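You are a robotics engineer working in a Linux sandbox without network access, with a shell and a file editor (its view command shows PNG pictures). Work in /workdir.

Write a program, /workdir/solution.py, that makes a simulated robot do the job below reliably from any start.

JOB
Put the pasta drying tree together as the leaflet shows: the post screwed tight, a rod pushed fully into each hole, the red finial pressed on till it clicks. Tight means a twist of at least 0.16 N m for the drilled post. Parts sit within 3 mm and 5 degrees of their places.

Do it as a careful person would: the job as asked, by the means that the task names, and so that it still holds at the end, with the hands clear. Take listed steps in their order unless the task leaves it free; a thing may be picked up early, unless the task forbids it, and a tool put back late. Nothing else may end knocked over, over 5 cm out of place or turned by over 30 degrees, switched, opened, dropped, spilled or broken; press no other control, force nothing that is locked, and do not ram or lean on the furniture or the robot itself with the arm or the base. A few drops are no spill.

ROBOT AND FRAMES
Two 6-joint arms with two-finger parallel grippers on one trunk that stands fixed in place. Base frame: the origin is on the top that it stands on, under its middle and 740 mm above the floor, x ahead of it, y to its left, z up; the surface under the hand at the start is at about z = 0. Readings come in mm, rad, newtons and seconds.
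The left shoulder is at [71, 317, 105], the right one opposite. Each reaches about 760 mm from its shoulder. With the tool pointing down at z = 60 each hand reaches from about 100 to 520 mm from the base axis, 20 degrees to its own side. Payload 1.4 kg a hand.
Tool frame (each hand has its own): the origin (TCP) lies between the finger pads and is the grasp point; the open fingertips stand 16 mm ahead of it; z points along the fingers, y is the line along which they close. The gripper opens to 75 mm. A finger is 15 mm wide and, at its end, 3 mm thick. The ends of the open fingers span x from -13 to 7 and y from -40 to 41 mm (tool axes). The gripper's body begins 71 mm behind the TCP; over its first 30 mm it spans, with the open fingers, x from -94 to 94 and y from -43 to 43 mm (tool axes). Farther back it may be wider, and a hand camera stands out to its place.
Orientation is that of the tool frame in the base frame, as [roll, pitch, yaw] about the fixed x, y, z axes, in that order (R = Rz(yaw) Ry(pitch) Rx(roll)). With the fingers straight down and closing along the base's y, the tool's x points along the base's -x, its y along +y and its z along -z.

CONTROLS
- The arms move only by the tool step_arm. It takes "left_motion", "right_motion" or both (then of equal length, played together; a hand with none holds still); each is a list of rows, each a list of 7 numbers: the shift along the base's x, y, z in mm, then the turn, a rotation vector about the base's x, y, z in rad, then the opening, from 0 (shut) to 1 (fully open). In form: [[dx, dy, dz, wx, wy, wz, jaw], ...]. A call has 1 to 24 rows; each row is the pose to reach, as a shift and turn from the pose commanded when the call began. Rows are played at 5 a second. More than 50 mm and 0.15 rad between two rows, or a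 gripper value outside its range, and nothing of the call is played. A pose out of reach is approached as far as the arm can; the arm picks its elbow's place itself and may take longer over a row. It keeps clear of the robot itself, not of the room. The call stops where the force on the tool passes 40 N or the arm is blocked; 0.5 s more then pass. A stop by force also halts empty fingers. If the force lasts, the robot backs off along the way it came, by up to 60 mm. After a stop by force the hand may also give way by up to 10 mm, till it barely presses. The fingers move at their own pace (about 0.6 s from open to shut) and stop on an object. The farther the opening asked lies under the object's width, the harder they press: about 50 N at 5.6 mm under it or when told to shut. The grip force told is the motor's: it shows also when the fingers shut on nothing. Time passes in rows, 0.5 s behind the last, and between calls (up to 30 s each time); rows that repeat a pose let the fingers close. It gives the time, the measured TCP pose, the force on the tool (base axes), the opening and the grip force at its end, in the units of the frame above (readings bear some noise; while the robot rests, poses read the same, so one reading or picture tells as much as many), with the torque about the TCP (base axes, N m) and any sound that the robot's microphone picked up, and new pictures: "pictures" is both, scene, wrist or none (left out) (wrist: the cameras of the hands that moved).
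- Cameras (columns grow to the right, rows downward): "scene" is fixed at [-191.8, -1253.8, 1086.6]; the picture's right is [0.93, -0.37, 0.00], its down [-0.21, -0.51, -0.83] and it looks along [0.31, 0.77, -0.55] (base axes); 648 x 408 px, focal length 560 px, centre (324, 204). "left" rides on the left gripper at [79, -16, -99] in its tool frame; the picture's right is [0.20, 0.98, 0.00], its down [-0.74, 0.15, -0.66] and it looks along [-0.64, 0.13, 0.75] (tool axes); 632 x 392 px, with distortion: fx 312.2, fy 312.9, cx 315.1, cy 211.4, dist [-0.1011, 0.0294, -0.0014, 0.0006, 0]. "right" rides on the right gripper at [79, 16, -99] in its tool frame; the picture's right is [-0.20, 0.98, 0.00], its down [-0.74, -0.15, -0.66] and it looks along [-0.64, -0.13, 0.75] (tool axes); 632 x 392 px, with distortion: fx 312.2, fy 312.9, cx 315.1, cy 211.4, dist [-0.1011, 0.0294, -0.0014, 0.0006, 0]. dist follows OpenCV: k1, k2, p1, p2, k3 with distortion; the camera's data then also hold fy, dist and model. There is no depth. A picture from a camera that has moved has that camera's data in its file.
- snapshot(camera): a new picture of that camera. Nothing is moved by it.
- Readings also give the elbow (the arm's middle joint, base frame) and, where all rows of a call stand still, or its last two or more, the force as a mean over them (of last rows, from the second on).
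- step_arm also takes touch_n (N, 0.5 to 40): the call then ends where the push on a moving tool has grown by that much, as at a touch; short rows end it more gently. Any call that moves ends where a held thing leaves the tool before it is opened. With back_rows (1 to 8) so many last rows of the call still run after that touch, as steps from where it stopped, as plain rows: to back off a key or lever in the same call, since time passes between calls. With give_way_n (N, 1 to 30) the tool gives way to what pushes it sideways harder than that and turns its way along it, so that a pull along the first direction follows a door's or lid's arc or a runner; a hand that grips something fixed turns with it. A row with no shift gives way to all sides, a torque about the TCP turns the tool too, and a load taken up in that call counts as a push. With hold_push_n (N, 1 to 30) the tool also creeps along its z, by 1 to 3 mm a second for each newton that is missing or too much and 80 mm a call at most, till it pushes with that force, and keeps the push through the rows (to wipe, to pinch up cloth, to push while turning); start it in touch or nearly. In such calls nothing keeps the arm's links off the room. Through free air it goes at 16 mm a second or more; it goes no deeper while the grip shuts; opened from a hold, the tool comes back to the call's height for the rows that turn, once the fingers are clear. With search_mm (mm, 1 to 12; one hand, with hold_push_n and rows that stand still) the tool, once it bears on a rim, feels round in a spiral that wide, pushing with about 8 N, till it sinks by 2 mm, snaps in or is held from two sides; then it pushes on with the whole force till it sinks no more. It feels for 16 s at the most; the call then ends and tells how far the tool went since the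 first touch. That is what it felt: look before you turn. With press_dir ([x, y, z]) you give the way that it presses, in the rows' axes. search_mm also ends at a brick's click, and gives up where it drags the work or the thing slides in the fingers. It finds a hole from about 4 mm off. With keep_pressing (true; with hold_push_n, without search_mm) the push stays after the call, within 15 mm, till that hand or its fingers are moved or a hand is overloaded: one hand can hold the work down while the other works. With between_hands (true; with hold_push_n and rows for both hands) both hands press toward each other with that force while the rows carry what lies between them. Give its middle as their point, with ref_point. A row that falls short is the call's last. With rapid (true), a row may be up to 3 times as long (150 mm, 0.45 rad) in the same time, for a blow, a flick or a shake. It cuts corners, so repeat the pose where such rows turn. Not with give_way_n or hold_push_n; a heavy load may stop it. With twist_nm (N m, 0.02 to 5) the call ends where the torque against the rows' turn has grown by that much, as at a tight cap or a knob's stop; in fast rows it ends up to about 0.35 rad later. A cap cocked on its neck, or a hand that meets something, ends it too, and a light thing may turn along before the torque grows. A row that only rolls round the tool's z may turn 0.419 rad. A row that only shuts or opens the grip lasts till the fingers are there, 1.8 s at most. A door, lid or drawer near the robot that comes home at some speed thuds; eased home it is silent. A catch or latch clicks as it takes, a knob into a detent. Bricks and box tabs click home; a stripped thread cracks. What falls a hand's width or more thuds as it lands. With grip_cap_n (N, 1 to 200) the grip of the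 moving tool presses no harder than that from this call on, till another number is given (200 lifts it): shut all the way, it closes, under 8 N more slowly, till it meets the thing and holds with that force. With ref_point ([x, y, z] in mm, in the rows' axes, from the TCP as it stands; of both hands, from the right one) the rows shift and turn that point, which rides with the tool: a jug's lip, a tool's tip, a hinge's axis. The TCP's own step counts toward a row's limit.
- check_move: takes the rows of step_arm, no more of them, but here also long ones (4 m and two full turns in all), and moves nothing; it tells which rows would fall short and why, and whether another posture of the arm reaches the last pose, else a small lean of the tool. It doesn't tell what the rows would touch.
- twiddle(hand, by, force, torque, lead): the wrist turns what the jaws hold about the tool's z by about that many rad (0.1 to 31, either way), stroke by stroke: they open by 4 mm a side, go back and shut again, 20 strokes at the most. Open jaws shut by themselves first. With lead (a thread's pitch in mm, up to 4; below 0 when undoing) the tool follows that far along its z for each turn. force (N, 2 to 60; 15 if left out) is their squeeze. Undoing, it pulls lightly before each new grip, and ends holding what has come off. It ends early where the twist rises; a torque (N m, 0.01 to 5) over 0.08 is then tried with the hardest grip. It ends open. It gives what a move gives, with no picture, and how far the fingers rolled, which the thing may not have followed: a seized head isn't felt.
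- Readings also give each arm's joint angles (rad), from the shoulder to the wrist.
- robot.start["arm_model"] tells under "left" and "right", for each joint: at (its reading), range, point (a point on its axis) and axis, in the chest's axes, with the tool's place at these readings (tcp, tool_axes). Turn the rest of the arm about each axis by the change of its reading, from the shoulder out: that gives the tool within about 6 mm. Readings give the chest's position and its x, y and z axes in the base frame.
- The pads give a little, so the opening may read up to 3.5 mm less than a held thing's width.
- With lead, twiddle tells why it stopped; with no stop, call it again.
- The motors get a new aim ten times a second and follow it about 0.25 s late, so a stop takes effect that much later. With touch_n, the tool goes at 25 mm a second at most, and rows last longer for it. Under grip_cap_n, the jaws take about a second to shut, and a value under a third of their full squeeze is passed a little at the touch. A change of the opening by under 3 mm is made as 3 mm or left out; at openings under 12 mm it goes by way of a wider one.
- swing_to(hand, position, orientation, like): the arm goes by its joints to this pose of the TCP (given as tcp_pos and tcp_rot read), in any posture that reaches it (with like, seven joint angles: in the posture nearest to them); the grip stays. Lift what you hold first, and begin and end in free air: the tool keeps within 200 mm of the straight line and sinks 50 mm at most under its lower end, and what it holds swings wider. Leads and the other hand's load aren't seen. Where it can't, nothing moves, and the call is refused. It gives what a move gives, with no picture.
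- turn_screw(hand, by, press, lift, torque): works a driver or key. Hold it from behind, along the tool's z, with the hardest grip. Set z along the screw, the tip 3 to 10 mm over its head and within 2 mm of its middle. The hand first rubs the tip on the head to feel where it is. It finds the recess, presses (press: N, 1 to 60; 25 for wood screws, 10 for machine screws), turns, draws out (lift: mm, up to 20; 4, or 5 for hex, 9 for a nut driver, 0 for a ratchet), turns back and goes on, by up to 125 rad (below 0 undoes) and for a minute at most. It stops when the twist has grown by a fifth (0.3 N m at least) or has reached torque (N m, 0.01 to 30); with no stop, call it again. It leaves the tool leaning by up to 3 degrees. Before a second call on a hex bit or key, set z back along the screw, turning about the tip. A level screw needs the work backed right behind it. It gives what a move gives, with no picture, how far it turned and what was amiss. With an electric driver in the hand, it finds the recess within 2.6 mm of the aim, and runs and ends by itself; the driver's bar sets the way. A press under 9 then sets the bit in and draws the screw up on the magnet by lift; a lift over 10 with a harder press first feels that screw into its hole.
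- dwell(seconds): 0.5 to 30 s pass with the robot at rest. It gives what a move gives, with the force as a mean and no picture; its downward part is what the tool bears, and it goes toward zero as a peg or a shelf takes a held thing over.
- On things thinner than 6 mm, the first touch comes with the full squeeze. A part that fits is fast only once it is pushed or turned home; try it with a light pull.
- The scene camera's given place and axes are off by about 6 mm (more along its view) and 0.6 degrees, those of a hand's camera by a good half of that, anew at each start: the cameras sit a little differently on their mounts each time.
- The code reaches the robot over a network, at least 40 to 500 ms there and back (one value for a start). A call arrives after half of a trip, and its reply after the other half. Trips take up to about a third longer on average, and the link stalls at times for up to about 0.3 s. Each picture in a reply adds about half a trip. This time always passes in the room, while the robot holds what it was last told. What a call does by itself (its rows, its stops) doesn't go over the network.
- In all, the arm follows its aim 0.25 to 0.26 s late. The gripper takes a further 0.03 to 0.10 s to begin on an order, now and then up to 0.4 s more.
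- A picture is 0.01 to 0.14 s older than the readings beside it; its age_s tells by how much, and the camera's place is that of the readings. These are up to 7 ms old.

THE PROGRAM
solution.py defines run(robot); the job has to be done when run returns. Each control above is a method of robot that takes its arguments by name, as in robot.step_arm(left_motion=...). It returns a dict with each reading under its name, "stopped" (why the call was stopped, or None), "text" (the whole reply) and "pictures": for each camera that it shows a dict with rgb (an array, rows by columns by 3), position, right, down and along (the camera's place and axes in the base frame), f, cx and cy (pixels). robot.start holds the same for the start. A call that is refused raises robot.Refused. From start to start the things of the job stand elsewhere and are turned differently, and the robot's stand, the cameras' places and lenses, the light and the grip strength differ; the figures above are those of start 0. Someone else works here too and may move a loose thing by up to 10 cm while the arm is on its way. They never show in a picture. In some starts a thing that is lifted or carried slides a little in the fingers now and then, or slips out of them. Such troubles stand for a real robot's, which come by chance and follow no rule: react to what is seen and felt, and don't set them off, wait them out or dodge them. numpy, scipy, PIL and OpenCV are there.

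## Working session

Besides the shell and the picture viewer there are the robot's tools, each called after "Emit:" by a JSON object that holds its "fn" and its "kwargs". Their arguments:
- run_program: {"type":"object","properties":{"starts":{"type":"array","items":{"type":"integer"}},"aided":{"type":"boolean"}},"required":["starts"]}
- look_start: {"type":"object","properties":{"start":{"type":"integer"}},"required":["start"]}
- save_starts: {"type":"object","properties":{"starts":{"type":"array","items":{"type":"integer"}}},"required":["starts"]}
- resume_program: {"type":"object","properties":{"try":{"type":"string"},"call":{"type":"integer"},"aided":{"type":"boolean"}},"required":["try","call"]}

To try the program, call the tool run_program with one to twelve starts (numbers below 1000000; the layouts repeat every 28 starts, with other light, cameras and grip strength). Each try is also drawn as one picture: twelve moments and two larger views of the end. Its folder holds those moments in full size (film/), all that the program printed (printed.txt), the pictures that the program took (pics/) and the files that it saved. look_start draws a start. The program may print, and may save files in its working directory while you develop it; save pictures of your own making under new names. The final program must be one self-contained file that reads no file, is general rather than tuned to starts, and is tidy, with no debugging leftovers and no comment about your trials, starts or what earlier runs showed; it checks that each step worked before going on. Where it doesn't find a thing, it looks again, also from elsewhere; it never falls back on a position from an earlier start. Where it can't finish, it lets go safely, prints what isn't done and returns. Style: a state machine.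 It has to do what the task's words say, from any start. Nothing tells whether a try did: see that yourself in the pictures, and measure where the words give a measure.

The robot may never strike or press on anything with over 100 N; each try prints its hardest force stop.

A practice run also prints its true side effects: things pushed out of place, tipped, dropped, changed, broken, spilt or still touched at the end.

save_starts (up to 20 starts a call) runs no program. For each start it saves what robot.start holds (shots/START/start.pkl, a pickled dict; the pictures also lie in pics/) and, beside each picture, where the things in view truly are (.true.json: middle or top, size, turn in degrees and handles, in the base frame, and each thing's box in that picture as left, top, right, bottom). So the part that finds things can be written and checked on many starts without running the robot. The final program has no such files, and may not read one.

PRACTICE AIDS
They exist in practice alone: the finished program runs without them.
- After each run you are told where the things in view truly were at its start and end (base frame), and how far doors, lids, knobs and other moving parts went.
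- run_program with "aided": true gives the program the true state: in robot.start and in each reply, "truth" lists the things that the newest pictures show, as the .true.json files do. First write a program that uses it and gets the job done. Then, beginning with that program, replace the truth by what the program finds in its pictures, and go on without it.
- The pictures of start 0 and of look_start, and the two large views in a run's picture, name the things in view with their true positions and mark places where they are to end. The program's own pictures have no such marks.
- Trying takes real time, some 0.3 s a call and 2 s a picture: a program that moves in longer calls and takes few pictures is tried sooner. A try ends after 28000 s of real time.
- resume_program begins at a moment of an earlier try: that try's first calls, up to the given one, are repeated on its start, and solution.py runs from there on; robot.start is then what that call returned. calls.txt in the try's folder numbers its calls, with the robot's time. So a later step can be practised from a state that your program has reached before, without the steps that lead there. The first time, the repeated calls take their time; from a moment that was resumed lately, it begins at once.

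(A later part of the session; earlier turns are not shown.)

View /tmp/pf.png

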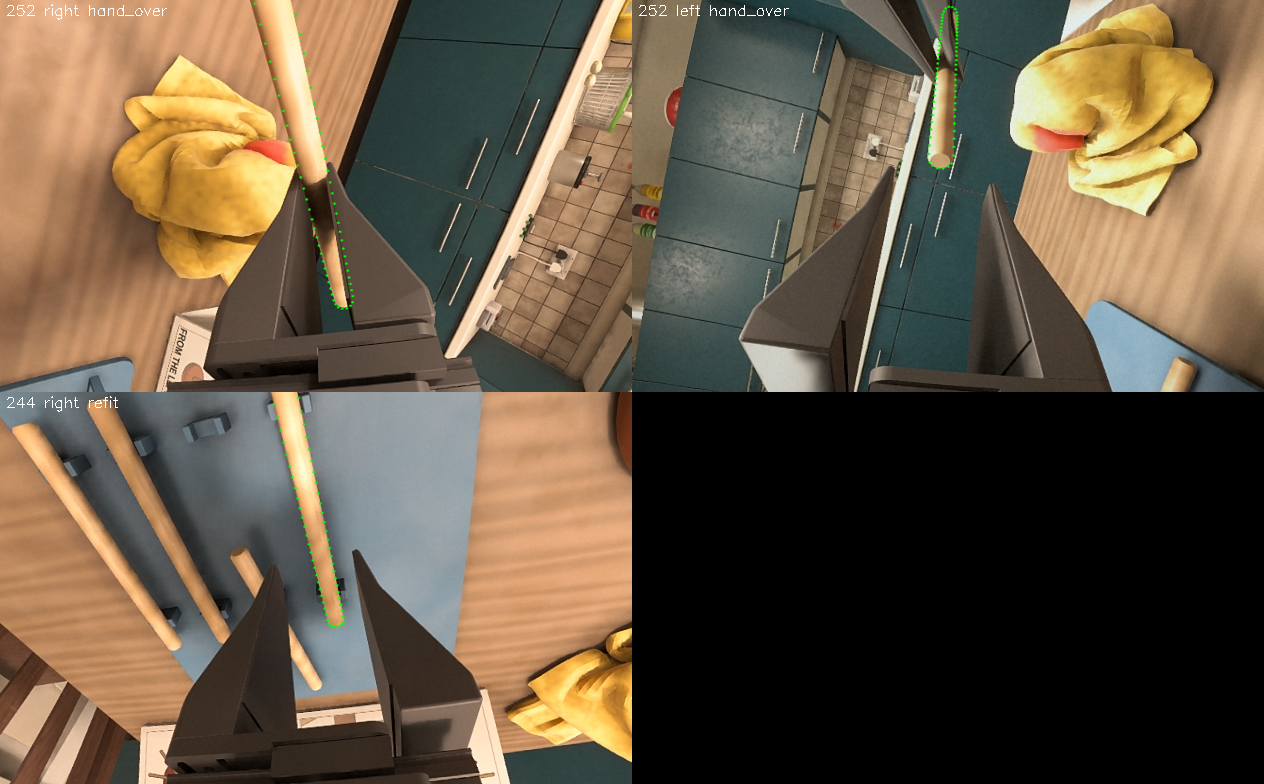

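```bash
cd /workdir && wc -l src/*.py && cat src/a_geom.py src/b_model.py src/c_motion.py
```

```text
   201 src/a_geom.py
   281 src/b_model.py
   219 src/c_motion.py
    35 src/d_survey.py
   533 src/e_vision.py
   167 src/f_world.py
   236 src/g_hands.py
   143 src/h_tree.py
   299 src/i_job.py
  2114 total
import collections
import copy
import itertools

import cv2
import numpy as np
from scipy import ndimage
from scipy.sparse.csgraph import dijkstra
from scipy.spatial.distance import cdist
from scipy.spatial.transform import Rotation

# ---------------------------------------------------------------- geometry

EX, EY, EZ = np.eye(3)
DEG = np.pi / 180
norm, inv = np.linalg.norm, np.linalg.inv


def unit(v):
    v = np.asarray(v, float)
    return v / np.maximum(norm(v, axis=-1, keepdims=True), 1e-12)


def rot(v):
    return Rotation.from_rotvec(v).as_matrix()


def rotvec(R):
    return Rotation.from_matrix(R).as_rotvec()


def wrap(a):
    return (a + np.pi) % (2 * np.pi) - np.pi


def heading(v):
    return np.arctan2(v[1], v[0])


def level(a):
    return np.array([np.cos(a), np.sin(a), 0.0])


def angle(a, b):
    return np.arctan2(norm(np.cross(a, b)), np.dot(a, b))


def across(v, axis):
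    return v - axis * (v @ axis)


def turn_onto(a, b):
    """The least rotation that takes direction a to direction b."""
    return rot(unit(np.cross(a, b)) * angle(a, b))


def pose(R=None, p=None):
    T = np.eye(4)
    if R is not None:
        T[:3, :3] = R
    if p is not None:
        T[:3, 3] = p
    return T


def apply(T, p):
    return np.asarray(p, float) @ T[:3, :3].T + T[:3, 3]


def shifted(T, d):
    return pose(p=d) @ T


def turned(T, R, about):
    return pose(R, about - R @ about) @ T


def backed(T, distance):
    return T @ pose(p=-EZ * distance)


def frame_along(z):
    """Right-handed axes whose third one is z; the second points up unless z is steep."""
    z = unit(z)
    x = unit(np.cross(EZ if abs(z[2]) < 0.8 else EY, z))
    return np.column_stack([x, np.cross(z, x), z])


def tool_axes(yaw, pitch, roll=0.0):
    """Tool pointing down, tipped forward by pitch towards the heading yaw."""
    return rot(EZ * yaw) @ rot(-EY * pitch) @ np.diag([-1.0, 1, -1]) @ rot(EZ * roll)


def capsule(a, b, radius):
    return np.r_[a, b, radius].astype(float)


def moved_capsule(T, c):
    return capsule(apply(T, c[:3]), apply(T, c[3:6]), c[6])


def capsule_gaps(points, capsules):
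    """Distance of each point from the nearest capsule."""
    gaps = np.full(points.shape[:-1], 1e4)
    for c in capsules:
        d, way = points - c[:3], c[3:6] - c[:3]
        t = np.clip(d @ way / max(way @ way, 1e-9), 0, 1)
        gaps = np.minimum(gaps, norm(d - t[..., None] * way, axis=-1) - c[6])
    return gaps


def hidden(eye, points, capsules):
    """Which points lie in or behind one of the capsules."""
    capsules = np.reshape(capsules, (-1, 7))
    sight, start, way = points - eye, capsules[:, :3] - eye, capsules[:, 3:6] - capsules[:, :3]
    ss, sa, sw = (sight ** 2).sum(-1, keepdims=True), sight @ start.T, sight @ way.T
    aa, aw, ww = (start ** 2).sum(1), (start * way).sum(1), (way ** 2).sum(1) + 1e-9
    t = np.clip((sa * sw - aw * ss) / (ss * ww - sw ** 2 + 1e-9), 0, 1)
    s = np.clip((sa + t * sw) / ss, 0, 1)
    t = np.clip((s * sw - aw) / ww, 0, 1)
    return (s * s * ss + aa + t * t * ww + 2 * (t * aw - s * sa - s * t * sw) < capsules[:, 6] ** 2).any(-1)


# -------------------------------------------------------------- kinematics

HANDS = ("left", "right")
OTHER = {"left": "right", "right": "left"}
SIDE = {"left": 1.0, "right": -1.0}
ARM_BASE = {h: np.array([60.0, 300.0 * SIDE[h], 105.0]) for h in HANDS}
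JOINT_AXIS = (2, 1, 1, 1, 2, 0)
LINKS = np.array([[20, 0, 0], [0, 0, 264], [245, 0, 60], [74, 0, 0], [0, 0, 0], [166.3, 0, -44]])
TOOL_ZERO = np.array([[0.0, 0, 1], [0, 1, 0], [-1, 0, 0]])
Q_LOW = np.array([-2.55, -1.535, -1.535, -1.535, -1.535, -2.059])
Q_HIGH = np.array([2.55, 2.059, 1.483, 1.535, 1.535, 2.059])


def chain(hand, q):
    """Joint origins (n, 7, 3) and link axes (n, 7, 3, 3); the last ones are the tool's."""
    q = np.atleast_2d(q)
    n = len(q)
    points, frames = np.empty((n, 7, 3)), np.empty((n, 7, 3, 3))
    points[:, 0] = ARM_BASE[hand]
    R = np.eye(3)
    cos, sin = np.cos(q), np.sin(q)
    for j, k in enumerate(JOINT_AXIS):
        a, b = (k + 1) % 3, (k + 2) % 3
        step = np.zeros((n, 3, 3))
        step[:, k, k] = 1
        step[:, a, a] = step[:, b, b] = cos[:, j]
        step[:, b, a], step[:, a, b] = sin[:, j], -sin[:, j]
        R = R @ step
        frames[:, j] = R
        points[:, j + 1] = points[:, j] + R @ LINKS[j]
    frames[:, 6] = R @ TOOL_ZERO
    return points, frames


def fk(hand, q):
    points, frames = chain(hand, q)
    return pose(frames[0, 6], points[0, 6])


def ik(hand, T):
    """Joint angles for a tool pose, whatever the joint limits; None if it is too far."""
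    w = apply(T, [-44, 0, -166.3]) - ARM_BASE[hand]
    q1 = heading(w)
    c, s = np.cos(q1), np.sin(q1)
    M = np.array([[c, s, 0], [-s, c, 0], [0, 0, 1]]) @ T[:3, :3] @ TOOL_ZERO.T
    pitch = np.arctan2(-M[2, 0], M[0, 0])
    q5 = np.arcsin(np.clip(M[1, 0], -1, 1))
    q6 = np.arctan2(-M[1, 2], M[1, 1])
    x = np.hypot(w[0], w[1]) - 20 - 74 * np.cos(pitch)
    z = w[2] + 74 * np.sin(pitch)
    upper, fore = 264.0, np.hypot(245, 60)
    bend = (x * x + z * z - upper ** 2 - fore ** 2) / (2 * upper * fore)
    if abs(bend) > 0.985:
        return None
    bend = np.arccos(bend)
    q2 = np.arctan2(x, z) - np.arctan2(fore * np.sin(bend), upper + fore * np.cos(bend))
    q3 = bend - np.arctan2(245, 60)
    return np.array([q1, q2, q3, wrap(pitch - q2 - q3), q5, q6])


def slack(q):
    """How far the nearest joint is from its end."""
    return -1.0 if q is None else float(min((q - Q_LOW).min(), (Q_HIGH - q).min()))


def joints_read(hand, reply):
    a, s = reply[hand + "_joint angles"], SIDE[hand]
    return np.array([-s * a[0], a[1], a[3] - np.pi / 2, a[4], s * (a[5] - np.pi / 2), -s * a[6]])


def jacobian(hand, q):
    points, frames = chain(hand, q)
    axes = np.array([frames[0, j, :, k] for j, k in enumerate(JOINT_AXIS)])
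    return np.vstack([np.cross(axes, points[0, 6] - points[0, :6]).T, axes.T])


def pose_read(hand, reply):
    return pose(Rotation.from_euler("xyz", reply[hand + "_tcp_rot"]).as_matrix(), reply[hand + "_tcp_pos"])


# ------------------------------------------------- where an arm truly stands

OPEN = 75.0
MOUNT = {"left": pose(rot([-0.5998, -0.4877, 1.3038]), [78.8, -16.4, -98.4]),
         "right": pose(rot([-0.5153, -0.6322, 1.6899]), [79.1, 16.1, -99.5])}
STIFFNESS = np.array([80.0, 80, 80, 10, 10, 10])
STICTION = np.array([4.3, 2.8, 2.5, 3.0, 5.0, 7.0]) / 1000
STICTION_PER_NM = np.array([1.6, 1.6, 1.6, 7.0, 10.0, 10.0]) / 1000
FLEX = np.array([0.7, 0.7, 0.8, 5.7, 9.8, 9.8]) / 1000
BACKLASH = np.array([3.0, 0, 0, 0.9, 1.8, 0.8]) / 1000
FINGERTIP = np.array([5.5, 39.2, 16.0])


def joint_torques(hand, q, force, point):
    """Joint torques in N m of a force that acts at a point given in tool axes."""
    arm = fk(hand, q)[:3, :3] @ np.asarray(point, float)
    return jacobian(hand, q).T @ np.r_[force, np.cross(arm, force)] / 1000


def own_weight(hand, q):
    P, F = (a[0] for a in chain(hand, q))
    masses = [((P[1] + P[2]) / 2, 1.2), ((P[2] + P[3]) / 2, 0.85), (0.3 * P[3] + 0.7 * P[4], 0.46),
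              (P[4] + 35 * F[4][:, 0], 0.35), (P[4] + 80 * F[5][:, 0], 0.5)]
    places, weights = np.array([p for p, _ in masses]), np.array([m for _, m in masses]) * 9.81e-3
    torque = np.zeros(6)
    for j in range(1, 6):
        x, y, _ = weights[j - 1:] @ (places[j - 1:] - P[j])
        torque[j] = F[j][:, JOINT_AXIS[j]] @ [-y, x, 0]
    return torque


def stiction(hand, q, load):
    """How far each joint trails its command, which grows with the torque on it."""
    return STICTION + STICTION_PER_NM * abs(own_weight(hand, q) + load)


class ArmModel:
    """Maps the motors' readings to the true joint angles and the true camera pose."""

    def __init__(self, hand):
        self.hand = hand
        self.offset = np.zeros(6)
        self.mount = MOUNT[hand].copy()

    def error(self, q, way, load=0.0):
        """True less read angles; way is each joint's last direction, load the outer torque on it."""
        torque = own_weight(self.hand, q) + load
        leaning = np.tanh(torque / [0.5, 0.3, 0.3, 0.05, 0.05, 0.05])
        return self.offset + FLEX * torque + BACKLASH * (leaning - way * (1 - abs(leaning))) - 0.0004 * way


# ------------------------------------------------------------------ pictures

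FINGER_HULL = np.array([[6, 0, 17], [6, 3, 17], [-8, 0, 17], [-8, 3, 17], [-68, 0, -62], [-60, 22, -62],
                        [-26, 0, -72], [-26, 28, -72], [-15, 31, -56], [-14, 0, -52]], float)
RAIL_HULL = np.array([[x, y, z] for x in (-68, -22) for y in (-72, 72) for z in (-57, -100)], float)


def finger_hulls(width):
    return [(FINGER_HULL + [0, width / 2, 0]) * [1, s, 1] for s in (-1, 1)] + [RAIL_HULL]


class View:
    """A picture together with the pose of its camera."""

    def __init__(self, picture, camera):
        self.rgb = np.ascontiguousarray(picture["rgb"])
        self.colour = self.rgb.astype(np.float32)
        self.dist = np.array(picture.get("dist", np.zeros(5)), float)
        scale = 1.003 if "dist" in picture else 1.0
        self.f = np.array([picture["f"], picture.get("fy", picture["f"])]) * scale
        self.centre = np.array([picture["cx"], picture["cy"]]) - 0.5
< truncated lines 316-455 >
...ots whose place is sure."""
    views, n = [s[3] for s in shots], len(shots)
    seen, spot, flat = feature_tracks(views)
    owner = np.array([HANDS.index(s[0]) for s in shots])
    if len(seen) < 100:
        return np.zeros(2), np.zeros((0, 3))
    tips = {}
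    for hand in HANDS:
        own = [s[3] for s in shots if s[0] == hand]
        pixels = fingertip_pixels(own, models[hand].mount)
        if pixels is not None:
            tips[hand] = own[0].flat(pixels)
    spread = np.r_[np.tile([0.03, 0.015, 0.015, 0.05, 0.03, 0.05, 3, 3, 6, 0.0035, 0.0035, 0.003], 2),
                   np.tile([0.45, 0.45, 0.45, 0.0012, 0.0012, 0.0015], n)]
    x, f, rows = np.zeros(len(spread)), 312.0, np.arange(len(seen))
    for step, tolerance in enumerate([30] * 3 + [10] * 3 + [4] * 3 + [2] * 4 + [0.7] * 8):
        cameras, spreading = np.zeros((n, 4, 4)), np.c_[np.zeros((6 * n, 24)), np.eye(6 * n)]
        for k, hand in enumerate(HANDS):
            models[hand].offset = x[12 * k:12 * k + 6].copy()
            models[hand].mount = MOUNT[hand] @ pose(rot(x[12 * k + 9:12 * k + 12]), x[12 * k + 6:12 * k + 9])
        for i, (hand, q, way, _) in enumerate(shots):
            q = q + models[hand].error(q, way)
            tool, J, own = fk(hand, q), jacobian(hand, q), x[24 + 6 * i:30 + 6 * i]
            C = tool @ models[hand].mount
            J[:3] += np.cross(J[3:].T, C[:3, 3] - tool[:3, 3]).T
            spreading[6 * i:6 * i + 6, 12 * owner[i]:12 * owner[i] + 12] = np.c_[J, np.kron(np.eye(2), C[:3, :3])]
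            cameras[i] = pose(rot(own[3:]) @ C[:3, :3], C[:3, 3] + own[:3])
        if step in (0, 3, 6, 9):
            points = rough_points(cameras, seen, spot, flat)
        R, sight = cameras[seen, :3, :3], points[spot] - cameras[seen, :3, 3]
        p = np.einsum("nji,nj->ni", R, sight)
        z = np.maximum(p[:, 2:], 30)
        miss = (p[:, :2] / z - flat) * f
        weight = (p[:, 2] > 30) / np.sqrt(1 + (miss ** 2).sum(1) / tolerance ** 2) / max(0.5, tolerance / 3)
        D = np.concatenate([np.eye(2) / z[:, None], (-p[:, :2] / z ** 2)[..., None]], 2) * f * weight[:, None, None]
        Jp = D @ R.transpose(0, 2, 1)
        Jc = np.concatenate([-Jp, Jp @ skew(sight)], 2)
        r = (miss * weight[:, None])[..., None]
        Hp = np.eye(3) * (30 / norm(points - [200, 0, 250], axis=1) ** 2)[:, None, None]
        Hc, W = np.zeros((n, 6, n, 6)), np.zeros((len(points), n, 6, 3))
        gp, gc = np.zeros((len(points), 3, 1)), np.zeros((n, 6, 1))
        np.add.at(Hp, spot, Jp.transpose(0, 2, 1) @ Jp)
        np.add.at(gp, spot, Jp.transpose(0, 2, 1) @ r)
        np.add.at(gc, seen, Jc.transpose(0, 2, 1) @ r)
        np.add.at(Hc.transpose(0, 2, 1, 3), (seen, seen), Jc.transpose(0, 2, 1) @ Jc)
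        W[spot[rows], seen[rows]] = Jc.transpose(0, 2, 1) @ Jp
        W, Hp = W.reshape(len(points), 6 * n, 3), np.linalg.inv(Hp)
        Y = W @ Hp
        H = Hc.reshape(6 * n, 6 * n) - np.tensordot(Y, W, ([0, 2], [0, 2]))
        g = gc.ravel() - (Y @ gp).sum(0)[:, 0]
        H, g = spreading.T @ H @ spreading + np.diag(spread ** -2.0), spreading.T @ g + x / spread ** 2
        for hand, seen_at in tips.items():
            part = slice(12 * HANDS.index(hand) + 6, 12 * HANDS.index(hand) + 12)
            for side, target in zip((-1, 1), seen_at):
                t = apply(inv(models[hand].mount), FINGERTIP * [1, side, 1])
                off = (t[:2] / t[2] - target) * f
                J = f / t[2] * np.c_[np.eye(2), -t[:2] / t[2]] @ np.c_[-np.eye(3), skew(t[None])[0]]
                trust = 1 / 0.5 ** 2 / (1 + off @ off / (3 * tolerance) ** 2)
                H[part, part] += trust * J.T @ J
                g[part] += trust * J.T @ off
        dx = -np.linalg.solve(H, g)
        x += dx
        points = points - (Hp @ (gp + W.transpose(0, 2, 1) @ (spreading @ dx)[:, None]))[..., 0]
    for view, C in zip(views, cameras):
        view.place(C)
    good = norm(miss, axis=1) < 1
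    sure = (np.bincount(spot, good) > 2 * np.bincount(spot, ~good)) & (np.trace(Hp, axis1=1, axis2=2) < 8 ** 2)
    return np.bincount(owner[seen[good]], minlength=2), points[sure]


# -------------------------------------------------------- keeping arms clear

def body_spheres():
    """Spheres round an arm's links as rows of link, centre in the link's axes, radius."""
    rows = [(1, 0, 0, z, 48) for z in (60, 110, 160, 210, 264)]
    rows += [(2, x, 0, 60, 44) for x in (10, 60, 110, 160, 205, 245)]
    rows += [(3, 35, 0, 10, 44), (3, 74, 0, 62, 44), (3, 74, 0, 0, 42), (5, 40, 0, 0, 38)]
    rows += [(6, -44, y, -82, 29) for y in (-25, 0, 25)]
    rows += [(6, x, y, -82, 13) for x in (-83, -5) for y in (-31, -10, 10, 31)]
    rows += [(6, x, 0, z, r) for x, z, r in ((0, -118, 11), (20, -116, 12), (40, -113, 14), (60, -110, 16))]
    return np.array(rows, float)


BODY = body_spheres()
FINGER = np.array([[3, 2, 13, 4], [-6, 2, 13, 4], [-1, 3, 4, 5], [-12, 3, 4, 5], [-8, 6, -8, 8], [-20, 6, -8, 8],
                   [-14, 9, -24, 11], [-29, 9, -24, 11], [-19, 13, -41, 15], [-40, 11, -40, 14],
                   [-27, 17, -58, 18], [-52, 15, -62, 19]], float)
CAMERA_BALL = np.array([84.0, 16, -105, 22])
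NOTHING = np.zeros((0, 4))
FOREARM_MIDDLE, FIRST_TOOL_BALL, FIRST_FINGER_BALL = 8, 15, len(BODY) + 1


def arm_spheres(hand, q, width, held=()):
    """Centres (n, m, 3) and radii (m) of the spheres round an arm and what it holds."""
    fingers = [(FINGER + [0, width / 2, 0, 0]) * [1, s, 1, 1] for s in (-1, 1)]
    extra = np.vstack([CAMERA_BALL * [1, -SIDE[hand], 1, 1], *fingers, np.reshape(held, (-1, 4))])
    balls = np.vstack([BODY, np.c_[np.full(len(extra), 6), extra]])
    link = balls[:, 0].astype(int)
    points, frames = chain(hand, q)
    return points[:, link] + np.einsum("nmij,mj->nmi", frames[:, link], balls[:, 1:4]), balls[:, 4]


def beads(c):
    """Spheres along a capsule."""
    count = int(norm(c[3:6] - c[:3]) / (1.5 * c[6])) + 2
    return np.c_[np.linspace(c[:3], c[3:6], count), np.full(count, c[6] + 1)]


FIXTURES = [capsule([-10, 0, 0], [-10, 0, 900], 35), capsule([-10, 0, 0], [-10, 0, 40], 65)] + \
           [capsule(ARM_BASE[h] * [1, 1, 0], ARM_BASE[h], 62) for h in HANDS]


# -------------------------------------------------------------------- motion

class Trouble(Exception):
    """A step did not work out."""


class Arm:
    def __init__(self, hand, reply):
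        self.hand, self.model = hand, ArmModel(hand)
        self.command = pose_read(hand, reply)
        self.jaw = float(np.clip(reply[hand + "_grip_width"], 0, OPEN))
        self.part, self.grip, self.held, self.grasp = None, None, NOTHING, None
        self.bias = np.zeros(6)
        self.read(reply, True)

    def carry(self, part=None, grip=None):
        """Notes the part that the hand carries, and its pose in tool axes."""
        self.part, self.grip = part, grip
        self.held = beads(moved_capsule(grip, part.solid)) if part else NOTHING

    def holds(self, part):
        return self.jaw == 0 and abs(self.width - part.width) < 3.5

    def load(self, q):
        if not self.part:
            return np.zeros(6)
        return joint_torques(self.hand, q, -EZ * self.part.weight, self.held[:, :3].mean(0))

    def read(self, reply, free):
        """Takes in a reply; in free air, a lag well beyond the friction means the command lies elsewhere."""
        self.motors = motor_angles(self.hand, reply)
        self.width = reply[self.hand + "_grip_width"]
        load = self.load(self.motors)
        rest = self.motors - load / STIFFNESS
        self.aim = ik(self.hand, self.command)
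        if self.aim is None:
            self.aim, self.command = rest, fk(self.hand, rest)
        lag = self.aim - rest
        band = stiction(self.hand, self.motors, load if free else load - lag * STIFFNESS)
        if free:
            self.aim = rest + np.clip(lag, -band - 0.012, band + 0.012)
            self.command = fk(self.hand, self.aim)
        self.way = np.clip(lag / band, -1, 1)
        self.strain = np.zeros(6) if free else (self.way * band - lag) * STIFFNESS
        self.q = self.motors + self.model.error(self.motors, self.way, load + self.strain)
        self.pose = fk(self.hand, self.q)

    def aim_for(self, q, way, push=None):
        """The motor command that brings the joints to the true angles q when they arrive going this way.

        push is a force for the tool to exert there, and the point in tool axes at which it does."""
        load = self.load(q) - (0 if push is None else joint_torques(self.hand, q, *push))
        return q - self.model.error(q, way, load) - load / STIFFNESS + stiction(self.hand, q, load) * way


def paced(hand, aims, pace):
    """Resamples a path of motor commands into rows that keep within a row's limits."""
    fine = np.vstack([np.linspace(a, b, 8, endpoint=False) for a, b in zip(aims, aims[1:])] + [aims[-1:]])
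    points, frames = chain(hand, fine)
    turns = Rotation.from_matrix(frames[1:, 6] @ frames[:-1, 6].transpose(0, 2, 1)).magnitude()
    cost = np.max([norm(np.diff(points[:, 6], axis=0), axis=1) / 42, turns / 0.135,
                   abs(np.diff(fine, axis=0)).max(1) / 0.2], 0) / pace
    total = np.r_[0, np.cumsum(cost + 1e-9)]
    steps = np.ones(int(total[-1]) + 1) if total[-1] < 1 else np.r_[0.5, np.ones(int(total[-1])), 0.5]
    marks = np.cumsum(steps) / steps.sum() * total[-1]
    return np.column_stack([np.interp(marks, total, fine[:, j]) for j in range(6)])


class Rig:
    """Both arms and their cameras, in true poses."""

    def __init__(self, robot):
        self.robot = robot
        self.arms = {h: Arm(h, robot.start) for h in HANDS}
        self.touching = set()
        self.reply = robot.start

    def take(self, reply):
        self.reply = reply
        for hand, arm in self.arms.items():
            arm.read(reply, hand not in self.touching)

    def play(self, aims, jaws=None, rest=1, **options):
        """Plays rows of motor commands for one or both hands."""
        count = max(len(rows) for rows in aims.values()) + rest
        poses, openings = {}, {}
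        for hand, rows in aims.items():
            poses[hand] = [fk(hand, rows[min(i, len(rows) - 1)]) for i in range(count)]
            wanted = np.atleast_1d((jaws or {}).get(hand, self.arms[hand].jaw))
            openings[hand] = [float(wanted[min(i, len(wanted) - 1)]) for i in range(count)]
        for part in np.array_split(np.arange(count), -(-count // 24)):
            motions = {}
            for hand in aims:
                start = self.arms[hand].command
                motions[hand + "_motion"] = [
                    np.r_[poses[hand][i][:3, 3] - start[:3, 3], rotvec(poses[hand][i][:3, :3] @ start[:3, :3].T),
                          np.clip(openings[hand][i] / OPEN, 0, 1)].tolist() for i in part]
            reply = self.robot.step_arm(**motions, **options)
            for hand in aims:
                self.arms[hand].command, self.arms[hand].jaw = poses[hand][part[-1]], openings[hand][part[-1]]
                if reply["stopped"]:
                    self.arms[hand].command = pose_read(hand, reply)
            self.take(reply)
            if reply["stopped"] or "out of reach" in reply["text"]:
                raise Trouble(f"a move ended early ({reply['stopped'] or 'out of reach'})")

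    def rows(self, hand, path, pace=1.0, push=None):
        """Rows of motor commands along a path of true joint angles."""
        arm = self.arms[hand]
        aims, way, last = [arm.aim], arm.way, arm.q
        for q in path:
            way = np.clip(way + (q - last) / 0.002, -1, 1)
            aims.append(arm.aim_for(q, way, push))
            last = q
        return paced(hand, np.array(aims), pace)

    def follow(self, hand, path, pace=1.0, jaw=None, push=None, **options):
        if path is None:
            raise Trouble(f"the {hand} arm can't reach")
        self.play({hand: self.rows(hand, path, pace, push)}, None if jaw is None else {hand: jaw}, **options)

    def creep(self, hand, T, out, point):
        """Comes in to a pose with each joint going one way, so that it trails its command alike each time.

        That is repeated, with the miss taken off, till a point of the tool arrives on its line."""
        arm, goal = self.arms[hand], ik(hand, T)
        run = goal - ik(hand, shifted(T, 6 * out))
        way = np.where(run < 0, -1.0, 1.0)
        run = way * (np.maximum(abs(run), 0.008) + 2.2 * stiction(hand, goal, arm.load(goal)))
        for _ in range(3):
            aim = arm.aim_for(goal, way) + arm.bias
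            rows = [paced(hand, np.array([arm.aim, aim - run]), 0.4), aim - np.outer([1, 0.7, 0.45, 0.25, 0.1, 0], run)]
            self.play({hand: np.vstack(rows)})
            arm.bias = np.clip(arm.bias + 0.6 * (goal - arm.q), -0.02, 0.02)
            if norm(across(apply(arm.pose, point) - apply(T, point), out)) < 1.0:
                break

    def press(self, hand, step, forces, point):
        """Moves on by a short step, with the command as far ahead as it is now, and then adds each force in turn."""
        arm = self.arms[hand]
        aims = [arm.aim, arm.aim + ik(hand, shifted(arm.pose, step)) - arm.q]
        aims += [aims[1] + joint_torques(hand, arm.q, force, point) / STIFFNESS for force in forces]
        legs = [np.linspace(a, b, 4)[[1, 2, 3, 3]] for a, b in zip(aims, aims[1:]) if abs(b - a).max() > 1e-4]
        self.play({hand: np.vstack(legs)})

    def lean(self, pushes):
        """Has each hand exert a force: pushes holds its joint angles, the force and the point in tool axes."""
        aims = {h: self.arms[h].aim_for(q, np.zeros(6), push) for h, (q, *push) in pushes.items()}
        count = max(len(paced(h, np.array([self.arms[h].aim, aim]), 0.35)) for h, aim in aims.items())
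        self.play({h: np.linspace(self.arms[h].aim, aim, count + 2)[1:] for h, aim in aims.items()}, rest=3)

    def relax(self, *hands):
        self.lean({hand: (self.arms[hand].q, np.zeros(3), np.zeros(3)) for hand in hands})

    def shake_down(self, hand):
        """A dying wiggle leaves the joints in the middle of their friction, which tells where the command lies."""
        arm = self.arms[hand]
        self.touching.add(hand)
        band = stiction(hand, arm.q, arm.load(arm.q)) * [1, 1, -1, 1, -1, 1]
        self.play({hand: arm.aim + np.outer([2.4, -2, 1.7, -1.45, 1.2, -1, 0.8, -0.6, 0], band)})
        arm.command = fk(hand, arm.motors - arm.load(arm.q) / STIFFNESS)
        self.touching.discard(hand)
        self.take(self.reply)

    def set_jaw(self, hand, width):
        self.play({hand: [self.arms[hand].aim]}, {hand: width}, rest=2)
        return self.arms[hand].width

    def look(self, hand, margin=3):
        arm = self.arms[hand]
        picture = self.robot.snapshot(camera=hand)["pictures"][hand]
        view = View(picture, arm.pose @ arm.model.mount)
        for hull in finger_hulls(arm.width):
            view.hide(apply(arm.pose, hull), margin)
        return view
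```

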